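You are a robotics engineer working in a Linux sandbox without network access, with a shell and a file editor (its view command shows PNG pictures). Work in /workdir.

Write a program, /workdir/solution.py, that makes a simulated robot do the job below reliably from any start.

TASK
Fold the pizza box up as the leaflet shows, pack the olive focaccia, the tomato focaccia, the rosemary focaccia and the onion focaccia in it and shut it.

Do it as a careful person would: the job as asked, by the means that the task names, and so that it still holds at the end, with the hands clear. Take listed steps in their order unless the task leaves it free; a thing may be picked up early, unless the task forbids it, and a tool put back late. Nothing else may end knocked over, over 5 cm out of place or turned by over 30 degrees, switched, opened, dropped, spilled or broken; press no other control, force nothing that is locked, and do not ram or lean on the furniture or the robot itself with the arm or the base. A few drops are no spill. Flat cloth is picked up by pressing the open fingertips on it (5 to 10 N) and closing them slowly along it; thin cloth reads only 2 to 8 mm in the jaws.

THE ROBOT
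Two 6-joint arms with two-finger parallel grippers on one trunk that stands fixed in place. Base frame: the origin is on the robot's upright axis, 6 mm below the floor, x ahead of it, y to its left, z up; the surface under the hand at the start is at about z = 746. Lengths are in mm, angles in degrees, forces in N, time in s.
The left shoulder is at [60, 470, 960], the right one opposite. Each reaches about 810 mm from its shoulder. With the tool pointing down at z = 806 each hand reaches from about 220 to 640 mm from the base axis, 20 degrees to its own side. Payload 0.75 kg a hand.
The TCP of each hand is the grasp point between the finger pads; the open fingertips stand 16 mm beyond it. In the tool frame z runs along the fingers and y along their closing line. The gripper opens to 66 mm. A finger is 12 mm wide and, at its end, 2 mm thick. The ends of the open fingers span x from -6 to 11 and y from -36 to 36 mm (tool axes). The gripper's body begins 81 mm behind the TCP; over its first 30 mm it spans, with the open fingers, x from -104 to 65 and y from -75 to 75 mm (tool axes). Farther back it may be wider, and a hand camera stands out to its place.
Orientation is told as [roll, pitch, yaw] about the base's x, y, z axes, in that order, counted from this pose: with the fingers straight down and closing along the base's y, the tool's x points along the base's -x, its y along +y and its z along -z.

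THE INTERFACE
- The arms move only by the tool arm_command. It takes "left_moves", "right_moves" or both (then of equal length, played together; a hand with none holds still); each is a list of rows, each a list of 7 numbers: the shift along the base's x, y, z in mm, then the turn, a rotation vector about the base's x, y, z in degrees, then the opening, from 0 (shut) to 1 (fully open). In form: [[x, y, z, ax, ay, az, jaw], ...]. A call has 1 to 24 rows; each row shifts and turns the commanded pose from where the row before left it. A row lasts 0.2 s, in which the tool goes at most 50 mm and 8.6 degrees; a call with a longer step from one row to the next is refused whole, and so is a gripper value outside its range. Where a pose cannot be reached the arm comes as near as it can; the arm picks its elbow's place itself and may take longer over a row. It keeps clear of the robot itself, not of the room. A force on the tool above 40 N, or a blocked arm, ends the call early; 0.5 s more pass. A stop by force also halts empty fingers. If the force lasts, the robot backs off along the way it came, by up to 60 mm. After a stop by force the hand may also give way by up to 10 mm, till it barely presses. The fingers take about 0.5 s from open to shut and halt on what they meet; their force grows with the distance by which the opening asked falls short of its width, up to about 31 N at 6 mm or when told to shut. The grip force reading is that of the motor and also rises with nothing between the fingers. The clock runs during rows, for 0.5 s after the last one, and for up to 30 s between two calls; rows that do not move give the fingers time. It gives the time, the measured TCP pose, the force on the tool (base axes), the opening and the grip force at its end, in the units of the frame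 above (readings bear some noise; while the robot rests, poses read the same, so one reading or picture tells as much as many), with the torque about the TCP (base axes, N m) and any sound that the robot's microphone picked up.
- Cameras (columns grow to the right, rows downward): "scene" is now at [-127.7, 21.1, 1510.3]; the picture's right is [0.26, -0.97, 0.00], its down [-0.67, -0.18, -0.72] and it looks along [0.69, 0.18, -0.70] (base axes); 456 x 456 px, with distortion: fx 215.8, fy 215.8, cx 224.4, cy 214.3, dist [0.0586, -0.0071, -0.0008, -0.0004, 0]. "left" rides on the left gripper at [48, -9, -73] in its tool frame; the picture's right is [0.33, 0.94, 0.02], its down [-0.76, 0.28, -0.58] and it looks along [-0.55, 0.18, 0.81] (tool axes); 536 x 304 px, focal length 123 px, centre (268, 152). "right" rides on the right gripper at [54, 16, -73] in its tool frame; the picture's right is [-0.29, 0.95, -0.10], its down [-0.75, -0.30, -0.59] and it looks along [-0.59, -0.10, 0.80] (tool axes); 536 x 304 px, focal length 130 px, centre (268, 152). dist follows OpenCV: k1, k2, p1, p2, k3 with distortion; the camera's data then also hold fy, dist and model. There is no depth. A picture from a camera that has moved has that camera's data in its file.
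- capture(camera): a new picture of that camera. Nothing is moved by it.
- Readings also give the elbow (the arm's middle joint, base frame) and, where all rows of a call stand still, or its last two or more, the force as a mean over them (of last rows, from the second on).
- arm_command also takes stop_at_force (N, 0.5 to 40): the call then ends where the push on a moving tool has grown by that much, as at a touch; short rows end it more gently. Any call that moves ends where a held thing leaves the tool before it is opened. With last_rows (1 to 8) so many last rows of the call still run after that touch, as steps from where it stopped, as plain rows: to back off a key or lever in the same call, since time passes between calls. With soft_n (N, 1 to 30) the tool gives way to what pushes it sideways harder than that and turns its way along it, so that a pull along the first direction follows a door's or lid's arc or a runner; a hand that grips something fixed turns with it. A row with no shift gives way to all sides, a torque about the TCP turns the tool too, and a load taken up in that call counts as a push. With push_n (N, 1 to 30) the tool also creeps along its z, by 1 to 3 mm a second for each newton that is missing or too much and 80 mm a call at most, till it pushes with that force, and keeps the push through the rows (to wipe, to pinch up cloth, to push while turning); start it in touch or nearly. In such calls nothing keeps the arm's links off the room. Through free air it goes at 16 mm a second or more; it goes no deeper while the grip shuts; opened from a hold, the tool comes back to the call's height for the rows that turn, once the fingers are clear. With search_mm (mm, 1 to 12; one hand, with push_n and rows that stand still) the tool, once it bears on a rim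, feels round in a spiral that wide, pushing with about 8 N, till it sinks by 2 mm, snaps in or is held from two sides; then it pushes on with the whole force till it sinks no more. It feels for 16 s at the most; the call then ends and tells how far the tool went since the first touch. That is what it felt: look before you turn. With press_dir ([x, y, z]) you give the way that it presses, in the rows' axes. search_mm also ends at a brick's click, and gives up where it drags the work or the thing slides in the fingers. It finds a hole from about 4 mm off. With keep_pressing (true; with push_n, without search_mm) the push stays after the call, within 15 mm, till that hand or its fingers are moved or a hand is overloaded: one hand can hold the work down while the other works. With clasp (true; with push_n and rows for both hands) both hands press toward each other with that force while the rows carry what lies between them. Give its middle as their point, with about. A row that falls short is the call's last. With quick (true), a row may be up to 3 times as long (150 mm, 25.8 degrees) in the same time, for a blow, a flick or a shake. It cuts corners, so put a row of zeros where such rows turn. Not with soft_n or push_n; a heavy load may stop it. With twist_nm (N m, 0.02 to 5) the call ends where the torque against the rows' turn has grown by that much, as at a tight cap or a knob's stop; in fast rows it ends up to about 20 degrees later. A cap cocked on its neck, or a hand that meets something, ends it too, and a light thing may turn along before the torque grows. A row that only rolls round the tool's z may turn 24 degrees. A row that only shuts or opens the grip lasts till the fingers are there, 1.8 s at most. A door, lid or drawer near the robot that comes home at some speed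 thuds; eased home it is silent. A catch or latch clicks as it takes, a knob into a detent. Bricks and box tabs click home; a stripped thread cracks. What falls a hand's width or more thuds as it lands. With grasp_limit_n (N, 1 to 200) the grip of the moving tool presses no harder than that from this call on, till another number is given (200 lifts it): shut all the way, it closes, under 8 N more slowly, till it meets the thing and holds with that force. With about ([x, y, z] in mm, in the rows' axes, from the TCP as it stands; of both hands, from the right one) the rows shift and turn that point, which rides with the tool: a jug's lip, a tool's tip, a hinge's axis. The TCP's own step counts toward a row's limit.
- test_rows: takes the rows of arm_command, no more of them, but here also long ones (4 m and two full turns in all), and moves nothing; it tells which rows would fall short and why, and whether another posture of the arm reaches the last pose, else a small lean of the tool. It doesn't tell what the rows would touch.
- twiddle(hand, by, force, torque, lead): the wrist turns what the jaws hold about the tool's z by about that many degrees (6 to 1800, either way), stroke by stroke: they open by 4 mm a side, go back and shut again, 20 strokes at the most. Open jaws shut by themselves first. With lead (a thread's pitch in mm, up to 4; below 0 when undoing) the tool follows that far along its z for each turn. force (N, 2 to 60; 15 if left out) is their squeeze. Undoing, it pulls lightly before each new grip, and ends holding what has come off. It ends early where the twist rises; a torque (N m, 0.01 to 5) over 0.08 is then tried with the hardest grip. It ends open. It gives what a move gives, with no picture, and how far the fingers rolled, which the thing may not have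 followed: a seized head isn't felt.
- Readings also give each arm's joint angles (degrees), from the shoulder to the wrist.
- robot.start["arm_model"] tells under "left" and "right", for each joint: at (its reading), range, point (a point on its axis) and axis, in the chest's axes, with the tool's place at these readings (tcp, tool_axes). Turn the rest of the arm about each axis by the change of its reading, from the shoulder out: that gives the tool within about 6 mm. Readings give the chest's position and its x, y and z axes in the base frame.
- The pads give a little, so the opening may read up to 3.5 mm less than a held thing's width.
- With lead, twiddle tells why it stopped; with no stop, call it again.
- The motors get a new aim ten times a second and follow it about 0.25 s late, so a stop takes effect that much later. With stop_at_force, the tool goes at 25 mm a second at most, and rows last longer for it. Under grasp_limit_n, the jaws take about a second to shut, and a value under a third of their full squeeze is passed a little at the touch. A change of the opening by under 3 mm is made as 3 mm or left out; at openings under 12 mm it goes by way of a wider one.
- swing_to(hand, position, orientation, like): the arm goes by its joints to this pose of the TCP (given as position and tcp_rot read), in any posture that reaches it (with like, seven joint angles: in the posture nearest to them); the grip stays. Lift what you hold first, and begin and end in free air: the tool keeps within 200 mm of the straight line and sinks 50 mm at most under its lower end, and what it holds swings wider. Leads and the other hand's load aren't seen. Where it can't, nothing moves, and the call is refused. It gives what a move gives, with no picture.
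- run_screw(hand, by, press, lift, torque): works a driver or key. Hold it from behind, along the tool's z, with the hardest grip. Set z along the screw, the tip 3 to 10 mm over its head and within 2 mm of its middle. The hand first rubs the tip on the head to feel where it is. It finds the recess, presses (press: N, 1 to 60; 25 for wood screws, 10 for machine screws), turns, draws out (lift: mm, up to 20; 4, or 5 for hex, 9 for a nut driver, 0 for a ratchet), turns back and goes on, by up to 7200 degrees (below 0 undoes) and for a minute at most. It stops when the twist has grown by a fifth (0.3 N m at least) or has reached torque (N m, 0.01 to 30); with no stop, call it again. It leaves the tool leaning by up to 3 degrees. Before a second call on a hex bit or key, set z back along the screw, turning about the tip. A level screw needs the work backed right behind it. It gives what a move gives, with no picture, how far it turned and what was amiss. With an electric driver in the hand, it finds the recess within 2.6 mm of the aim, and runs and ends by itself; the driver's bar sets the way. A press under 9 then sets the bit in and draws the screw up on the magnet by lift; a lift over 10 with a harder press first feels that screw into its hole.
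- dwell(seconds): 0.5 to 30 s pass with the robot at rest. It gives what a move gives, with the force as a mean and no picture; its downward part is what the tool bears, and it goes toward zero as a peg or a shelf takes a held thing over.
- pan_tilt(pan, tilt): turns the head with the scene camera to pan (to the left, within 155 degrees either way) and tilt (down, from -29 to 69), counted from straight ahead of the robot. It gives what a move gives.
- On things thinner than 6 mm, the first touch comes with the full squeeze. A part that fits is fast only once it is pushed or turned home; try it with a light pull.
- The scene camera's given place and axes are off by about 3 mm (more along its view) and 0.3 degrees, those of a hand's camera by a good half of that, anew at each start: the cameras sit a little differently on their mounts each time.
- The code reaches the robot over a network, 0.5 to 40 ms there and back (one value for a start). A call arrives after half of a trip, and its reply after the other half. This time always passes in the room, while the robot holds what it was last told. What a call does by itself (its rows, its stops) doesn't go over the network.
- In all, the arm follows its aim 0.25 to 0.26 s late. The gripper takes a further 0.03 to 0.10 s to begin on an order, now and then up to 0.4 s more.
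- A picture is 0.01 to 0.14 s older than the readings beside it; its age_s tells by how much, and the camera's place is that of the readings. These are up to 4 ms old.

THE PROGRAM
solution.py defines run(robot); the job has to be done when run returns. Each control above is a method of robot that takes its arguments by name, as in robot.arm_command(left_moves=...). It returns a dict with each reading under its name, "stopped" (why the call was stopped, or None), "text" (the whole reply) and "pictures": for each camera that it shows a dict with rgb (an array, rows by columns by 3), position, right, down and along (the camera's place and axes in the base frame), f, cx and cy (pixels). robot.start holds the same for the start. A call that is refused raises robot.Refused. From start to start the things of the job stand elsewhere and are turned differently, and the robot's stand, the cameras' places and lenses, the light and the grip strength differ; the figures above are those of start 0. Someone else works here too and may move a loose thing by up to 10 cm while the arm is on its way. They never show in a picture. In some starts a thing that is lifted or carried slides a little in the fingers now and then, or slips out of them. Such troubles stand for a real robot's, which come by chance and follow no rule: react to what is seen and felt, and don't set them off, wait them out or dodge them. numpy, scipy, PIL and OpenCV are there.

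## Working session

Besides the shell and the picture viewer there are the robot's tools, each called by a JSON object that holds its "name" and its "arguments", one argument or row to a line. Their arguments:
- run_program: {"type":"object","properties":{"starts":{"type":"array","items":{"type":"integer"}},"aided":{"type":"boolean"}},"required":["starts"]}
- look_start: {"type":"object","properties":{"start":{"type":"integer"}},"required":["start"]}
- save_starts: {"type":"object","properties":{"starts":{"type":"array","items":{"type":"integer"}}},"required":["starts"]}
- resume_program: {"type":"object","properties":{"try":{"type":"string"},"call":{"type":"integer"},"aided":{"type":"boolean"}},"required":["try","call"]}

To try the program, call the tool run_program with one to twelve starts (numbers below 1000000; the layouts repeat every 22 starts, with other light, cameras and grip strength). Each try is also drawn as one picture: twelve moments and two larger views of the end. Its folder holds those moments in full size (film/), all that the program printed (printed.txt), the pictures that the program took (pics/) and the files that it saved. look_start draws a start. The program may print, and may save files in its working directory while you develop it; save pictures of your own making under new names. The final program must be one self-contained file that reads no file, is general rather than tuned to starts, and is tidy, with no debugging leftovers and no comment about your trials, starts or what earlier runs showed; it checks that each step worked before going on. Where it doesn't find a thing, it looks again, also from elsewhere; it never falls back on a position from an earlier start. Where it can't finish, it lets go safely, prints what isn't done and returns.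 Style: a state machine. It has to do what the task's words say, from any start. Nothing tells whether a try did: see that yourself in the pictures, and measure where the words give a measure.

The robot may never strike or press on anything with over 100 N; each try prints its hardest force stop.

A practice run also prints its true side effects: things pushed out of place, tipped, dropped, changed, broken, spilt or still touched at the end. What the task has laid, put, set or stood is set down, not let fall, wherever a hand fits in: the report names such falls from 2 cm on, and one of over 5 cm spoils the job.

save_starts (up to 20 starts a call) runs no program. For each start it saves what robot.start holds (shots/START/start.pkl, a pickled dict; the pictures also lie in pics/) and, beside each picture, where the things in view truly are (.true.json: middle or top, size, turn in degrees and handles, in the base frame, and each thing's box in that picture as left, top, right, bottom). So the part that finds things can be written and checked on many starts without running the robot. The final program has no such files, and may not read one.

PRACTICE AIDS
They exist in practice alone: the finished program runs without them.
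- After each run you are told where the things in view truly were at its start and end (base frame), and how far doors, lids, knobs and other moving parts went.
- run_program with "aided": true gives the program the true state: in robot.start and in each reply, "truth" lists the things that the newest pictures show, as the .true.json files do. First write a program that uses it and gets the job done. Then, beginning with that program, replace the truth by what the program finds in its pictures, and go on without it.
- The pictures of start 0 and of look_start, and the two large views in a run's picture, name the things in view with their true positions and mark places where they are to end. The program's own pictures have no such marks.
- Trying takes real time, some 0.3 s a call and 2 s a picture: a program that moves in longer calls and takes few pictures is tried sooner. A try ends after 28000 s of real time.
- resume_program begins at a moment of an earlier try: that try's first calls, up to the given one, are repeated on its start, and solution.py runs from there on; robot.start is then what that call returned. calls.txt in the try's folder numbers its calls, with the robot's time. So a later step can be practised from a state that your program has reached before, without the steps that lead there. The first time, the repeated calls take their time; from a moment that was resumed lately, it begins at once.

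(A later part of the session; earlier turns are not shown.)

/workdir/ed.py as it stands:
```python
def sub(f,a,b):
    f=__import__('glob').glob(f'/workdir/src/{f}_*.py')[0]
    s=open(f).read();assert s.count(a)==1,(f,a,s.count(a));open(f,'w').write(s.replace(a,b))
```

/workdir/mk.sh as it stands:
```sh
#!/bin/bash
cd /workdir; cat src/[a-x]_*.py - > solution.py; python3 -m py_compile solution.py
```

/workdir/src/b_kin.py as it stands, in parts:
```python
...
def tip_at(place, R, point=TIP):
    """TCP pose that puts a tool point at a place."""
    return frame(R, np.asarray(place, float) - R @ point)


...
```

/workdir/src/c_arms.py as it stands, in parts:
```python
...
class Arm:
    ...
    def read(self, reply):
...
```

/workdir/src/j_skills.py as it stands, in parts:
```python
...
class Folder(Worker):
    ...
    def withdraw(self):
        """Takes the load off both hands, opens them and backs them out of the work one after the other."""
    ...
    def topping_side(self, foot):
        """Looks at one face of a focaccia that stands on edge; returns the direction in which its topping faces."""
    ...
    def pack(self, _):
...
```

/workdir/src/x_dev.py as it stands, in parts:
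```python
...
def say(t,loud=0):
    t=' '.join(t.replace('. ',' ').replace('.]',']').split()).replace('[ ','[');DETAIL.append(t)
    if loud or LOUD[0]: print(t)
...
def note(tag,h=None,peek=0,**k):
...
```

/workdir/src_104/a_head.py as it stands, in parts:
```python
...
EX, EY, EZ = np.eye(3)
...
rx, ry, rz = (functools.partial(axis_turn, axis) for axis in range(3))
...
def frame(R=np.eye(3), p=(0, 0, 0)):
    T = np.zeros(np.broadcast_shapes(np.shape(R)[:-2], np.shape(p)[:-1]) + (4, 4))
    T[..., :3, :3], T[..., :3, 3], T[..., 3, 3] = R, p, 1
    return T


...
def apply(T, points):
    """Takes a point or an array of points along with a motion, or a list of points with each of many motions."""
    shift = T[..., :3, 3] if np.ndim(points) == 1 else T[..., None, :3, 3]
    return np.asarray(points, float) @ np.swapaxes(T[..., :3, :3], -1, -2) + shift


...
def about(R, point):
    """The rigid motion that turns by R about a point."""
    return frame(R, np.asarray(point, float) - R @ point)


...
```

{"name": "run_program", "arguments": {
  "starts": [135,221,224,231,232,233],
  "aided": true
}}

```text
start 135: the program ran to its end; ended at 237 s after 108 calls; force stops 0; side effects: tomato focaccia was let fall 2 cm into its place; onion focaccia was let fall 2 cm into its place; picture: runs/106_start135/film.png
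truly, at the start (base frame, mm): pizza box middle [389.0, 184.0, 736.0], turned 8.0 degrees; olive focaccia middle [522.0, -178.0, 756.0], turned 122.0 degrees; pizza box inside top [388.0, 185.0, 738.0], turned 8.0 degrees; tomato focaccia middle [595.0, -137.0, 756.0], turned 152.0 degrees; rosemary focaccia middle [455.0, -140.0, 756.0], turned -134.0 degrees; onion focaccia middle [523.0, -84.0, 756.0], turned 88.0 degrees; pizza box front wall middle [404.0, 79.0, 736.0], turned to -0.0 degrees (shut 90.0, open 0.0); pizza box left front ear middle [280.0, 59.0, 736.0], turned to -0.0 degrees (shut 90.0, open 0.0); pizza box left side middle [264.0, 165.0, 736.0], turned to 0.0 degrees (shut 90.0, open 0.0); pizza box wall top middle [408.0, 52.0, 736.0], turned to -0.0 degrees (shut 90.0, open 0.0); pizza box inner wall middle [412.0, 25.0, 736.0], turned to -0.0 degrees (shut 90.0, open 0.0); pizza box back wall middle [374.0, 288.0, 736.0], turned to -0.0 degrees (shut 90.0, open 0.0); pizza box left back ear middle [249.0, 270.0, 736.0], turned to 0.0 degrees (shut 90.0, open 0.0); pizza box right front ear middle [528.0, 95.0, 736.0], turned to -0.0 degrees (shut 90.0, open 0.0); pizza box right side middle [513.0, 202.0, 736.0], turned to 0.0 degrees (shut 90.0, open 0.0); serving board middle [517.0, -133.0, 741.0], turned -134.0 degrees
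truly, at the end (base frame, mm): pizza box middle [389.0, 184.0, 736.0], turned 8.0 degrees; olive focaccia middle [522.0, -178.0, 756.0], turned 122.0 degrees; pizza box inside top [388.0, 185.0, 738.0], turned 8.0 degrees; tomato focaccia middle [600.0, -124.0, 756.0], turned 67.0 degrees; rosemary focaccia middle [455.0, -141.0, 756.0], turned -149.0 degrees; onion focaccia middle [534.0, -83.0, 756.0], turned 176.0 degrees; serving board middle [517.0, -133.0, 741.0], turned -134.0 degrees; pizza box lid middle [359.0, 388.0, 736.0], turned to 0.0 degrees (shut 90.0, open 0.0); pizza box left lid wing middle [244.0, 374.0, 736.0], turned to 0.0 degrees (shut 90.0, open 0.0); pizza box lid flap middle [345.0, 483.0, 736.0], turned to 0.0 degrees (shut 90.0, open 0.0); pizza box back wall middle [374.0, 288.0, 736.0], turned to -0.0 degrees (shut 90.0, open 0.0); pizza box left back ear middle [249.0, 270.0, 736.0], turned to 0.0 degrees (shut 90.0, open 0.0); pizza box right lid wing middle [473.0, 407.0, 736.0], turned to 0.0 degrees (shut 90.0, open 0.0); pizza box inner wall middle [412.0, 25.0, 736.0], turned to -0.0 degrees (shut 90.0, open 0.0); pizza box right front ear middle [528.0, 95.0, 736.0], turned to -0.0 degrees (shut 90.0, open 0.0); pizza box wall top middle [408.0, 52.0, 736.0], turned to -0.0 degrees (shut 90.0, open 0.0)
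truly, parts that move: pizza box front wall turns from 90 (shut) to 0 (open) degrees: -0 at the start, -0 to -0 on the way, -0 at the end; pizza box left front ear turns from 90 (shut) to 0 (open) degrees: -0 at the start, -0 to -0 on the way, -0 at the end; pizza box left side turns from 90 (shut) to 0 (open) degrees: 0 at the start, 0 to 0 on the way, 0 at the end; pizza box wall top turns from 90 (shut) to 0 (open) degrees: -0 at the start, -0 to -0 on the way, -0 at the end; pizza box inner wall turns from 90 (shut) to 0 (open) degrees: -0 at the start, -0 to -0 on the way, -0 at the end; pizza box back wall turns from 90 (shut) to 0 (open) degrees: -0 at the start, -0 to -0 on the way, -0 at the end; pizza box left back ear turns from 90 (shut) to 0 (open) degrees: 0 at the start, 0 to 0 on the way, 0 at the end; pizza box right front ear turns from 90 (shut) to 0 (open) degrees: -0 at the start, -0 to -0 on the way, -0 at the end
#49 CAL off[-2 2 2] L[0 -0 -0 -2 1 -2] R[1 -0 1 -3 -2 -4] 0.51
#71 UP on endTrue c5 w39 tilt0 [533.0, -87.0, 756.0] yaw176.0
#88 UP ro endFalse c10 w53 tilt0 [455.0, -141.0, 756.0] yaw-149.0
#108 UP to endTrue c25 w39 tilt0 [600.0, -124.0, 756.0] yaw67.0

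start 221: the program ran to its end; ended at 235 s after 114 calls; force stops 0; side effects: none; picture: runs/106_start221/film.png
truly, at the start (base frame, mm): pizza box middle [329.0, 178.0, 740.0], turned -3.0 degrees; olive focaccia middle [541.0, -69.0, 762.0], turned 117.0 degrees; pizza box inside top [329.0, 180.0, 742.0], turned -3.0 degrees; tomato focaccia middle [457.0, -201.0, 762.0], turned 95.0 degrees; rosemary focaccia middle [576.0, -173.0, 762.0], turned 74.0 degrees; onion focaccia middle [447.0, -108.0, 762.0], turned -21.0 degrees; pizza box front wall middle [323.0, 73.0, 740.0], turned to -0.0 degrees (shut 90.0, open 0.0); pizza box wall top middle [321.0, 45.0, 740.0], turned to -0.0 degrees (shut 90.0, open 0.0); pizza box inner wall middle [320.0, 19.0, 740.0], turned to -0.0 degrees (shut 90.0, open 0.0); pizza box right front ear middle [448.0, 64.0, 740.0], turned to -0.0 degrees (shut 90.0, open 0.0); pizza box right side middle [454.0, 171.0, 740.0], turned to 0.0 degrees (shut 90.0, open 0.0); pizza box left side middle [203.0, 185.0, 740.0], turned to 0.0 degrees (shut 90.0, open 0.0); pizza box back wall middle [334.0, 284.0, 740.0], turned to -0.0 degrees (shut 90.0, open 0.0); pizza box right back ear middle [460.0, 276.0, 740.0], turned to 0.0 degrees (shut 90.0, open 0.0); pizza box left back ear middle [209.0, 290.0, 740.0], turned to 0.0 degrees (shut 90.0, open 0.0); serving board middle [504.0, -144.0, 745.0], turned -65.0 degrees
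truly, at the end (base frame, mm): pizza box middle [329.0, 178.0, 740.0], turned -3.0 degrees; olive focaccia middle [468.0, -129.0, 762.0], turned 26.0 degrees; pizza box inside top [329.0, 180.0, 742.0], turned -3.0 degrees; tomato focaccia middle [456.0, -201.0, 762.0], turned 95.0 degrees; rosemary focaccia middle [592.0, -180.0, 762.0], turned 164.0 degrees; onion focaccia middle [409.0, -120.0, 762.0], turned -96.0 degrees; serving board middle [504.0, -144.0, 745.0], turned -65.0 degrees; pizza box lid middle [340.0, 384.0, 740.0], turned to 0.0 degrees (shut 90.0, open 0.0); pizza box lid flap middle [345.0, 480.0, 740.0], turned to 0.0 degrees (shut 90.0, open 0.0); pizza box left lid wing middle [225.0, 394.0, 740.0], turned to 0.0 degrees (shut 90.0, open 0.0); pizza box back wall middle [334.0, 284.0, 740.0], turned to -0.0 degrees (shut 90.0, open 0.0); pizza box right lid wing middle [456.0, 381.0, 740.0], turned to 0.0 degrees (shut 90.0, open 0.0); pizza box left back ear middle [209.0, 290.0, 740.0], turned to 0.0 degrees (shut 90.0, open 0.0); pizza box right back ear middle [460.0, 276.0, 740.0], turned to 0.0 degrees (shut 90.0, open 0.0); pizza box right front ear middle [448.0, 64.0, 740.0], turned to -0.0 degrees (shut 90.0, open 0.0); pizza box left side middle [203.0, 185.0, 740.0], turned to 0.0 degrees (shut 90.0, open 0.0)
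truly, parts that move: pizza box front wall turns from 90 (shut) to 0 (open) degrees: -0 at the start, -0 to -0 on the way, -0 at the end; pizza box wall top turns from 90 (shut) to 0 (open) degrees: -0 at the start, -0 to -0 on the way, -0 at the end; pizza box inner wall turns from 90 (shut) to 0 (open) degrees: -0 at the start, -0 to -0 on the way, -0 at the end; pizza box right front ear turns from 90 (shut) to 0 (open) degrees: -0 at the start, -0 to -0 on the way, -0 at the end; pizza box right side turns from 90 (shut) to 0 (open) degrees: 0 at the start, 0 to 0 on the way, 0 at the end; pizza box left side turns from 90 (shut) to 0 (open) degrees: 0 at the start, 0 to 0 on the way, 0 at the end; pizza box back wall turns from 90 (shut) to 0 (open) degrees: -0 at the start, -0 to -0 on the way, -0 at the end; pizza box right back ear turns from 90 (shut) to 0 (open) degrees: 0 at the start, 0 to 0 on the way, 0 at the end
#47 CAL off[-0 2 0] L[0 0 0 -2 -0 -2] R[1 -0 -0 -1 -1 -0] 0.50
#67 UP on endTrue c4 w39 tilt0 [446.0, -109.0, 762.0] yaw-66.0
#92 UP ol endFalse c70 w51 tilt0 [468.0, -129.0, 762.0] yaw26.0
#114 UP ro endTrue c4 w39 tilt0 [592.0, -180.0, 762.0] yaw164.0

start 224: the program ran to its end; ended at 266 s after 115 calls; force stops 0; side effects: tomato focaccia broken; picture: runs/106_start224/film.png
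truly, at the start (base frame, mm): pizza box middle [447.0, 167.0, 746.0], turned -11.0 degrees; olive focaccia middle [276.0, -319.0, 766.0], turned 147.0 degrees; pizza box inside top [448.0, 169.0, 747.0], turned -11.0 degrees; tomato focaccia middle [362.0, -326.0, 766.0], turned 167.0 degrees; rosemary focaccia middle [384.0, -241.0, 766.0], turned 145.0 degrees; onion focaccia middle [286.0, -219.0, 766.0], turned 100.0 degrees; pizza box left front ear middle [303.0, 87.0, 746.0], turned to -0.0 degrees (shut 90.0, open 0.0); pizza box wall top middle [421.0, 37.0, 746.0], turned to -0.0 degrees (shut 90.0, open 0.0); pizza box front wall middle [426.0, 64.0, 746.0], turned to -0.0 degrees (shut 90.0, open 0.0); pizza box inner wall middle [416.0, 11.0, 746.0], turned to -0.0 degrees (shut 90.0, open 0.0); pizza box left side middle [324.0, 192.0, 746.0], turned to 0.0 degrees (shut 90.0, open 0.0); pizza box right front ear middle [549.0, 37.0, 746.0], turned to -0.0 degrees (shut 90.0, open 0.0); pizza box right side middle [571.0, 142.0, 746.0], turned to 0.0 degrees (shut 90.0, open 0.0); pizza box left back ear middle [345.0, 295.0, 746.0], turned to 0.0 degrees (shut 90.0, open 0.0); pizza box back wall middle [469.0, 271.0, 746.0], turned to -0.0 degrees (shut 90.0, open 0.0); serving board middle [335.0, -274.0, 750.0], turned -4.0 degrees
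truly, at the end (base frame, mm): pizza box middle [447.0, 167.0, 746.0], turned -11.0 degrees; olive focaccia middle [269.0, -370.0, 764.0], turned 82.0 degrees; pizza box inside top [448.0, 169.0, 747.0], turned -11.0 degrees; tomato focaccia middle [365.0, -332.0, 763.0], turned 165.0 degrees; rosemary focaccia middle [392.0, -242.0, 766.0], turned 146.0 degrees; onion focaccia middle [287.0, -218.0, 766.0], turned 100.0 degrees; serving board middle [336.0, -273.0, 750.0], turned -4.0 degrees; pizza box left lid wing middle [376.0, 396.0, 746.0], turned to 0.0 degrees (shut 90.0, open 0.0); pizza box left back ear middle [345.0, 295.0, 746.0], turned to 0.0 degrees (shut 90.0, open 0.0); pizza box lid middle [489.0, 370.0, 746.0], turned to 0.0 degrees (shut 90.0, open 0.0); pizza box lid flap middle [508.0, 464.0, 746.0], turned to 0.0 degrees (shut 90.0, open 0.0); pizza box back wall middle [469.0, 271.0, 746.0], turned to -0.0 degrees (shut 90.0, open 0.0); pizza box left side middle [324.0, 192.0, 746.0], turned to 0.0 degrees (shut 90.0, open 0.0); pizza box right lid wing middle [602.0, 350.0, 746.0], turned to 0.0 degrees (shut 90.0, open 0.0); pizza box left front ear middle [303.0, 87.0, 746.0], turned to -0.0 degrees (shut 90.0, open 0.0); pizza box right back ear middle [591.0, 246.0, 746.0], turned to 0.0 degrees (shut 90.0, open 0.0)
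truly, parts that move: pizza box left front ear turns from 90 (shut) to 0 (open) degrees: -0 at the start, -0 to -0 on the way, -0 at the end; pizza box wall top turns from 90 (shut) to 0 (open) degrees: -0 at the start, -0 to -0 on the way, -0 at the end; pizza box front wall turns from 90 (shut) to 0 (open) degrees: -0 at the start, -0 to -0 on the way, -0 at the end; pizza box inner wall turns from 90 (shut) to 0 (open) degrees: -0 at the start, -0 to -0 on the way, -0 at the end; pizza box left side turns from 90 (shut) to 0 (open) degrees: 0 at the start, 0 to 0 on the way, 0 at the end; pizza box right front ear turns from 90 (shut) to 0 (open) degrees: -0 at the start, -0 to -0 on the way, -0 at the end; pizza box right side turns from 90 (shut) to 0 (open) degrees: 0 at the start, 0 to 0 on the way, 0 at the end; pizza box left back ear turns from 90 (shut) to 0 (open) degrees: 0 at the start, 0 to 0 on the way, 0 at the end
#46 CAL off[-0 3 1] L[0 -0 0 -2 0 -2] R[-0 -0 0 1 -1 1] 0.48
#64 UP ro endTrue c3 w42 tilt0 [391.0, -243.0, 766.0] yaw146.0
#83 UP to endFalse c9 w59 tilt0 [365.0, -332.0, 763.0] yaw165.0
#102 UP ol endTrue c5 w42 tilt90 [284.0, -318.0, 787.0] yaw45.0
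u111.69999694824219 [447 167]y-12 | u101.4000015258789 [447 167]y-12 | foot ol err[9 2 31] yaw-15 [447 167]y-12 | face slant=-66.6 [447 167]y-12
#115 -> True tilt19 [269.0, -370.0, 764.0] refound[11]

start 231: the program ran to its end; ended at 298 s after 130 calls; force stops 0; side effects: none; picture: runs/106_start231/film.png
truly, at the start (base frame, mm): pizza box middle [361.0, 65.0, 736.0], turned -27.0 degrees; olive focaccia middle [307.0, -293.0, 757.0], turned -59.0 degrees; pizza box inside top [362.0, 67.0, 738.0], turned -27.0 degrees; tomato focaccia middle [380.0, -208.0, 757.0], turned 85.0 degrees; rosemary focaccia middle [394.0, -362.0, 757.0], turned -89.0 degrees; onion focaccia middle [435.0, -300.0, 757.0], turned 178.0 degrees; pizza box front wall middle [314.0, -30.0, 736.0], turned to -0.0 degrees (shut 90.0, open 0.0); pizza box wall top middle [302.0, -54.0, 736.0], turned to -0.0 degrees (shut 90.0, open 0.0); pizza box right side middle [474.0, 9.0, 736.0], turned to 0.0 degrees (shut 90.0, open 0.0); pizza box inner wall middle [290.0, -78.0, 736.0], turned to 0.0 degrees (shut 90.0, open 0.0); pizza box right front ear middle [426.0, -87.0, 736.0], turned to -0.0 degrees (shut 90.0, open 0.0); pizza box left side middle [249.0, 121.0, 736.0], turned to 0.0 degrees (shut 90.0, open 0.0); pizza box back wall middle [408.0, 160.0, 736.0], turned to -0.0 degrees (shut 90.0, open 0.0); serving board middle [382.0, -288.0, 741.0], turned -140.0 degrees; pizza box right back ear middle [520.0, 103.0, 736.0], turned to 0.0 degrees (shut 90.0, open 0.0); pizza box left back ear middle [296.0, 215.0, 736.0], turned to 0.0 degrees (shut 90.0, open 0.0)
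truly, at the end (base frame, mm): pizza box middle [361.0, 65.0, 736.0], turned -27.0 degrees; olive focaccia middle [303.0, -294.0, 775.0], turned -19.0 degrees; pizza box inside top [362.0, 67.0, 738.0], turned -27.0 degrees; tomato focaccia middle [380.0, -208.0, 757.0], turned 85.0 degrees; rosemary focaccia middle [374.0, -343.0, 768.0], turned -138.0 degrees; onion focaccia middle [421.0, -289.0, 757.0], turned 132.0 degrees; serving board middle [382.0, -288.0, 741.0], turned -140.0 degrees; pizza box left lid wing middle [351.0, 304.0, 736.0], turned to 0.0 degrees (shut 90.0, open 0.0); pizza box inner wall middle [290.0, -78.0, 736.0], turned to 0.0 degrees (shut 90.0, open 0.0); pizza box right front ear middle [426.0, -87.0, 736.0], turned to -0.0 degrees (shut 90.0, open 0.0); pizza box wall top middle [302.0, -54.0, 736.0], turned to -0.0 degrees (shut 90.0, open 0.0); pizza box left back ear middle [296.0, 215.0, 736.0], turned to 0.0 degrees (shut 90.0, open 0.0); pizza box lid flap middle [496.0, 336.0, 736.0], turned to 0.0 degrees (shut 90.0, open 0.0); pizza box front wall middle [314.0, -30.0, 736.0], turned to -0.0 degrees (shut 90.0, open 0.0); pizza box lid middle [453.0, 250.0, 736.0], turned to 0.0 degrees (shut 90.0, open 0.0); pizza box back wall middle [408.0, 160.0, 736.0], turned to -0.0 degrees (shut 90.0, open 0.0)
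truly, parts that move: pizza box front wall turns from 90 (shut) to 0 (open) degrees: -0 at the start, -0 to -0 on the way, -0 at the end; pizza box wall top turns from 90 (shut) to 0 (open) degrees: -0 at the start, -0 to -0 on the way, -0 at the end; pizza box right side turns from 90 (shut) to 0 (open) degrees: 0 at the start, 0 to 0 on the way, 0 at the end; pizza box inner wall turns from 90 (shut) to 0 (open) degrees: 0 at the start, 0 to 0 on the way, 0 at the end; pizza box right front ear turns from 90 (shut) to 0 (open) degrees: -0 at the start, -0 to -0 on the way, -0 at the end; pizza box left side turns from 90 (shut) to 0 (open) degrees: 0 at the start, 0 to 0 on the way, 0 at the end; pizza box back wall turns from 90 (shut) to 0 (open) degrees: -0 at the start, -0 to -0 on the way, -0 at the end; pizza box right back ear turns from 90 (shut) to 0 (open) degrees: 0 at the start, 0 to 0 on the way, 0 at the end
#48 CAL off[-6 4 2] L[1 0 0 -3 2 2] R[0 -0 0 1 -1 0] 0.51
#70 UP on endTrue c5 w38 tilt0 [421.0, -289.0, 757.0] yaw132.0
#87 UP ro endFalse c13 w51 tilt90 [374.0, -344.0, 768.0] yaw-131.0
u79.69999694824219 [361 65]y-27 | u81.69999694824219 [361 65]y-27 | foot ro err[-5 2 22] yaw50 [361 65]y-27 | face slant=61.4 [361 65]y-27
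#100 -> True tilt90 [397.0, -365.0, 768.0] refound[]
#118 UP ol endTrue c5 w38 tilt90 [303.0, -294.0, 775.0] yaw7.0
u59.900001525878906 [361 65]y-27 | u91.5 [361 65]y-26 | foot ro err[-1 2 22] yaw50 [361 65]y-26 | face slant=64.1 [361 65]y-27
#130 -> True tilt90 [303.0, -294.0, 775.0] refound[]

start 232: the program ran to its end; ended at 249 s after 108 calls; force stops 0; side effects: tomato focaccia was let fall 2 cm into its place; picture: runs/106_start232/film.png
truly, at the start (base frame, mm): pizza box middle [434.0, 71.0, 747.0], turned -3.0 degrees; olive focaccia middle [382.0, -209.0, 769.0], turned -10.0 degrees; pizza box inside top [434.0, 73.0, 748.0], turned -3.0 degrees; tomato focaccia middle [407.0, -306.0, 769.0], turned -25.0 degrees; rosemary focaccia middle [499.0, -318.0, 769.0], turned 9.0 degrees; onion focaccia middle [491.0, -202.0, 769.0], turned 149.0 degrees; pizza box left side middle [309.0, 79.0, 747.0], turned to 0.0 degrees (shut 90.0, open 0.0); pizza box left front ear middle [302.0, -29.0, 747.0], turned to -0.0 degrees (shut 90.0, open 0.0); pizza box front wall middle [428.0, -34.0, 747.0], turned to -0.0 degrees (shut 90.0, open 0.0); pizza box wall top middle [426.0, -62.0, 747.0], turned to -0.0 degrees (shut 90.0, open 0.0); pizza box inner wall middle [425.0, -89.0, 747.0], turned to -0.0 degrees (shut 90.0, open 0.0); pizza box left back ear middle [315.0, 184.0, 747.0], turned to 0.0 degrees (shut 90.0, open 0.0); pizza box back wall middle [441.0, 177.0, 747.0], turned to -0.0 degrees (shut 90.0, open 0.0); pizza box right side middle [560.0, 64.0, 747.0], turned to 0.0 degrees (shut 90.0, open 0.0); pizza box right front ear middle [553.0, -44.0, 747.0], turned to -0.0 degrees (shut 90.0, open 0.0); serving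 board middle [439.0, -271.0, 752.0], turned -179.0 degrees
truly, at the end (base frame, mm): pizza box middle [434.0, 71.0, 747.0], turned -3.0 degrees; olive focaccia middle [384.0, -227.0, 769.0], turned -73.0 degrees; pizza box inside top [434.0, 73.0, 748.0], turned -3.0 degrees; tomato focaccia middle [443.0, -247.0, 769.0], turned -80.0 degrees; rosemary focaccia middle [502.0, -331.0, 769.0], turned 9.0 degrees; onion focaccia middle [491.0, -202.0, 769.0], turned 149.0 degrees; serving board middle [439.0, -271.0, 752.0], turned -179.0 degrees; pizza box inner wall middle [425.0, -89.0, 747.0], turned to -0.0 degrees (shut 90.0, open 0.0); pizza box left lid wing middle [332.0, 287.0, 747.0], turned to 0.0 degrees (shut 90.0, open 0.0); pizza box wall top middle [426.0, -62.0, 747.0], turned to -0.0 degrees (shut 90.0, open 0.0); pizza box lid flap middle [452.0, 373.0, 747.0], turned to 0.0 degrees (shut 90.0, open 0.0); pizza box front wall middle [428.0, -34.0, 747.0], turned to -0.0 degrees (shut 90.0, open 0.0); pizza box right front ear middle [553.0, -44.0, 747.0], turned to -0.0 degrees (shut 90.0, open 0.0); pizza box lid middle [447.0, 277.0, 747.0], turned to 0.0 degrees (shut 90.0, open 0.0); pizza box left back ear middle [315.0, 184.0, 747.0], turned to 0.0 degrees (shut 90.0, open 0.0); pizza box left front ear middle [302.0, -29.0, 747.0], turned to -0.0 degrees (shut 90.0, open 0.0)
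truly, parts that move: pizza box left side turns from 90 (shut) to 0 (open) degrees: 0 at the start, 0 to 0 on the way, 0 at the end; pizza box left front ear turns from 90 (shut) to 0 (open) degrees: -0 at the start, -0 to -0 on the way, -0 at the end; pizza box front wall turns from 90 (shut) to 0 (open) degrees: -0 at the start, -0 to -0 on the way, -0 at the end; pizza box wall top turns from 90 (shut) to 0 (open) degrees: -0 at the start, -0 to -0 on the way, -0 at the end; pizza box inner wall turns from 90 (shut) to 0 (open) degrees: -0 at the start, -0 to -0 on the way, -0 at the end; pizza box left back ear turns from 90 (shut) to 0 (open) degrees: 0 at the start, 0 to 0 on the way, 0 at the end; pizza box back wall turns from 90 (shut) to 0 (open) degrees: -0 at the start, -0 to -0 on the way, -0 at the end; pizza box right side turns from 90 (shut) to 0 (open) degrees: 0 at the start, 0 to 0 on the way, 0 at the end
#45 CAL off[-0 2 2] L[-0 -0 -0 -0 2 -1] R[0 -0 -0 0 -0 3] 0.48
#63 UP ol endTrue c4 w40 tilt90 [380.0, -208.0, 786.0] yaw54.0
u60.70000076293945 [434 71]y-3 | u63.79999923706055 [434 71]y-3 | foot ol err[-0 1 29] yaw0 [434 71]y-3 | face slant=-62.7 [434 71]y-3
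#76 -> True tilt0 [384.0, -249.0, 769.0] refound[1]
#92 UP ro endFalse c9 w52 tilt0 [502.0, -331.0, 769.0] yaw9.0
#108 UP to endTrue c4 w39 tilt0 [443.0, -247.0, 769.0] yaw-80.0

start 233: the program ran to its end; ended at 261 s after 114 calls; force stops 0; side effects: none; picture: runs/106_start233/film.png
truly, at the start (base frame, mm): pizza box middle [382.0, 184.0, 746.0], turned 5.0 degrees; olive focaccia middle [551.0, -109.0, 768.0], turned 175.0 degrees; pizza box inside top [381.0, 186.0, 748.0], turned 5.0 degrees; tomato focaccia middle [562.0, -199.0, 768.0], turned 174.0 degrees; rosemary focaccia middle [473.0, -211.0, 768.0], turned -137.0 degrees; onion focaccia middle [444.0, -122.0, 768.0], turned 15.0 degrees; serving board middle [523.0, -156.0, 751.0], turned -76.0 degrees; pizza box left side middle [256.0, 173.0, 746.0], turned to 0.0 degrees (shut 90.0, open 0.0); pizza box inner wall middle [395.0, 24.0, 746.0], turned to 0.0 degrees (shut 90.0, open 0.0); pizza box left front ear middle [266.0, 66.0, 746.0], turned to -0.0 degrees (shut 90.0, open 0.0); pizza box front wall middle [391.0, 78.0, 746.0], turned to -0.0 degrees (shut 90.0, open 0.0); pizza box wall top middle [393.0, 51.0, 746.0], turned to -0.0 degrees (shut 90.0, open 0.0); pizza box left back ear middle [248.0, 278.0, 746.0], turned to 0.0 degrees (shut 90.0, open 0.0); pizza box back wall middle [373.0, 289.0, 746.0], turned to -0.0 degrees (shut 90.0, open 0.0); pizza box right side middle [507.0, 195.0, 746.0], turned to 0.0 degrees (shut 90.0, open 0.0); pizza box right front ear middle [516.0, 88.0, 746.0], turned to -0.0 degrees (shut 90.0, open 0.0)
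truly, at the end (base frame, mm): pizza box middle [382.0, 184.0, 746.0], turned 5.0 degrees; olive focaccia middle [563.0, -109.0, 768.0], turned 173.0 degrees; pizza box inside top [381.0, 186.0, 748.0], turned 5.0 degrees; tomato focaccia middle [572.0, -192.0, 768.0], turned 83.0 degrees; rosemary focaccia middle [481.0, -203.0, 768.0], turned -54.0 degrees; onion focaccia middle [466.0, -123.0, 779.0], turned 74.0 degrees; serving board middle [533.0, -154.0, 751.0], turned -78.0 degrees; pizza box lid middle [364.0, 389.0, 746.0], turned to 0.0 degrees (shut 90.0, open 0.0); pizza box left lid wing middle [249.0, 383.0, 746.0], turned to 0.0 degrees (shut 90.0, open 0.0); pizza box lid flap middle [356.0, 485.0, 746.0], turned to 0.0 degrees (shut 90.0, open 0.0); pizza box back wall middle [373.0, 289.0, 746.0], turned to -0.0 degrees (shut 90.0, open 0.0); pizza box left back ear middle [248.0, 278.0, 746.0], turned to 0.0 degrees (shut 90.0, open 0.0); pizza box right lid wing middle [479.0, 402.0, 746.0], turned to 0.0 degrees (shut 90.0, open 0.0); pizza box inner wall middle [395.0, 24.0, 746.0], turned to 0.0 degrees (shut 90.0, open 0.0); pizza box right back ear middle [498.0, 299.0, 746.0], turned to 0.0 degrees (shut 90.0, open 0.0); pizza box wall top middle [393.0, 51.0, 746.0], turned to -0.0 degrees (shut 90.0, open 0.0)
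truly, parts that move: pizza box left side turns from 90 (shut) to 0 (open) degrees: 0 at the start, 0 to 0 on the way, 0 at the end; pizza box inner wall turns from 90 (shut) to 0 (open) degrees: 0 at the start, 0 to 0 on the way, 0 at the end; pizza box left front ear turns from 90 (shut) to 0 (open) degrees: -0 at the start, -0 to -0 on the way, -0 at the end; pizza box front wall turns from 90 (shut) to 0 (open) degrees: -0 at the start, -0 to -0 on the way, -0 at the end; pizza box wall top turns from 90 (shut) to 0 (open) degrees: -0 at the start, -0 to -0 on the way, -0 at the end; pizza box left back ear turns from 90 (shut) to 0 (open) degrees: 0 at the start, 0 to 0 on the way, 0 at the end; pizza box back wall turns from 90 (shut) to 0 (open) degrees: -0 at the start, -0 to -0 on the way, -0 at the end; pizza box right side turns from 90 (shut) to 0 (open) degrees: 0 at the start, 0 to 0 on the way, 0 at the end
#50 CAL off[1 1 2] L[-0 0 -0 -0 -0 -2] R[-1 -0 -0 3 0 1] 0.48
#68 UP to endTrue c5 w39 tilt0 [563.0, -193.0, 768.0] yaw85.0
#85 UP on endFalse c10 w52 tilt90 [435.0, -119.0, 779.0] yaw77.0
u79.0999984741211 [382 184]y5 | u69.30000305175781 [382 184]y5 | foot on err[1 -0 23] yaw70 [382 184]y5 | face slant=61.3 [382 184]y5
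#96 -> True tilt90 [468.0, -129.0, 779.0] refound[]
#114 UP ro endTrue c4 w40 tilt0 [481.0, -203.0, 768.0] yaw-54.0
```

```bash
cd /workdir && python3 - <<'E'
from ed import sub
sub('j','''        """Nudges a focaccia that stands on edge, so that it comes to lie with its topping up."""
        out, spot = self.topping_side(foot), apply(foot, 35 * EZ)
''','''        """Nudges a focaccia that stands on edge with a rising stroke, so that it comes to lie with its topping up."""
        out, spot = self.topping_side(foot), apply(foot, 37 * EZ)
''')
sub('j','tip_at(spot + distance * out, R) for distance in (32, -20)','tip_at(spot + distance * (out - 0.36 * EZ), R) for distance in (29, -22)')
sub('f',"scores.max() > 0.25","scores.max() > 0.35")
sub('f',"score=100 * scores.max()","score=int(100 * scores.max())")
s=open('standup.txt').read()
s=s.replace("((-30,54),(30,-54),(-42,42),(42,-42))","((-20,40),(-10,50),(-30,30))").replace("tip_at([0,0,-2]","tip_at([H/2-12,0,-4]")
s=s.replace("frame(p=(H/2-11+3)*EZ)@about(rz(yaw)@Q[:3,:3]@ry(p1-p2)@Q[:3,:3].T,Q[:3,3])@g","frame(p=(H-9-11+1)*EZ-(H/2-9)*Q[:3,0])@about(rz(yaw)@Q[:3,:3]@ry(p1-p2)@Q[:3,:3].T,apply(Q,(H/2-9)*EX))@g")
s=s.replace("range(-90,91,15)","range(-30,31,15)").replace("grasp_limit_n=5","grasp_limit_n=3.5")
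s=s.replace("say(' | '.join(l.split(' ',1)[1] for l in DETAIL[n:]).replace('upright score=','u'),1)","say(re.sub(r'\\[\\d+ \\d+\\]y-?\\d+','','|'.join(l.split(' ',1)[1] for l in DETAIL[n:]).replace('upright score=','u')),1)")
s=s.replace("names[:3]","names[:4]").replace("i!=1","i%2==0")
s+='''    J.release_front=lambda:0
    for _ in range(3):
        try: QUIET[0]=1;J.pack(None);break
        except Trouble as e: say('TROUBLE '+str(e)[:80],1);J.withdraw()
    QUIET[0]=0;note('PACKED',food=1)
'''
open('standup.txt','w').write(s)
E
./mk.sh < standup.txt
```

```text
(no output)
```

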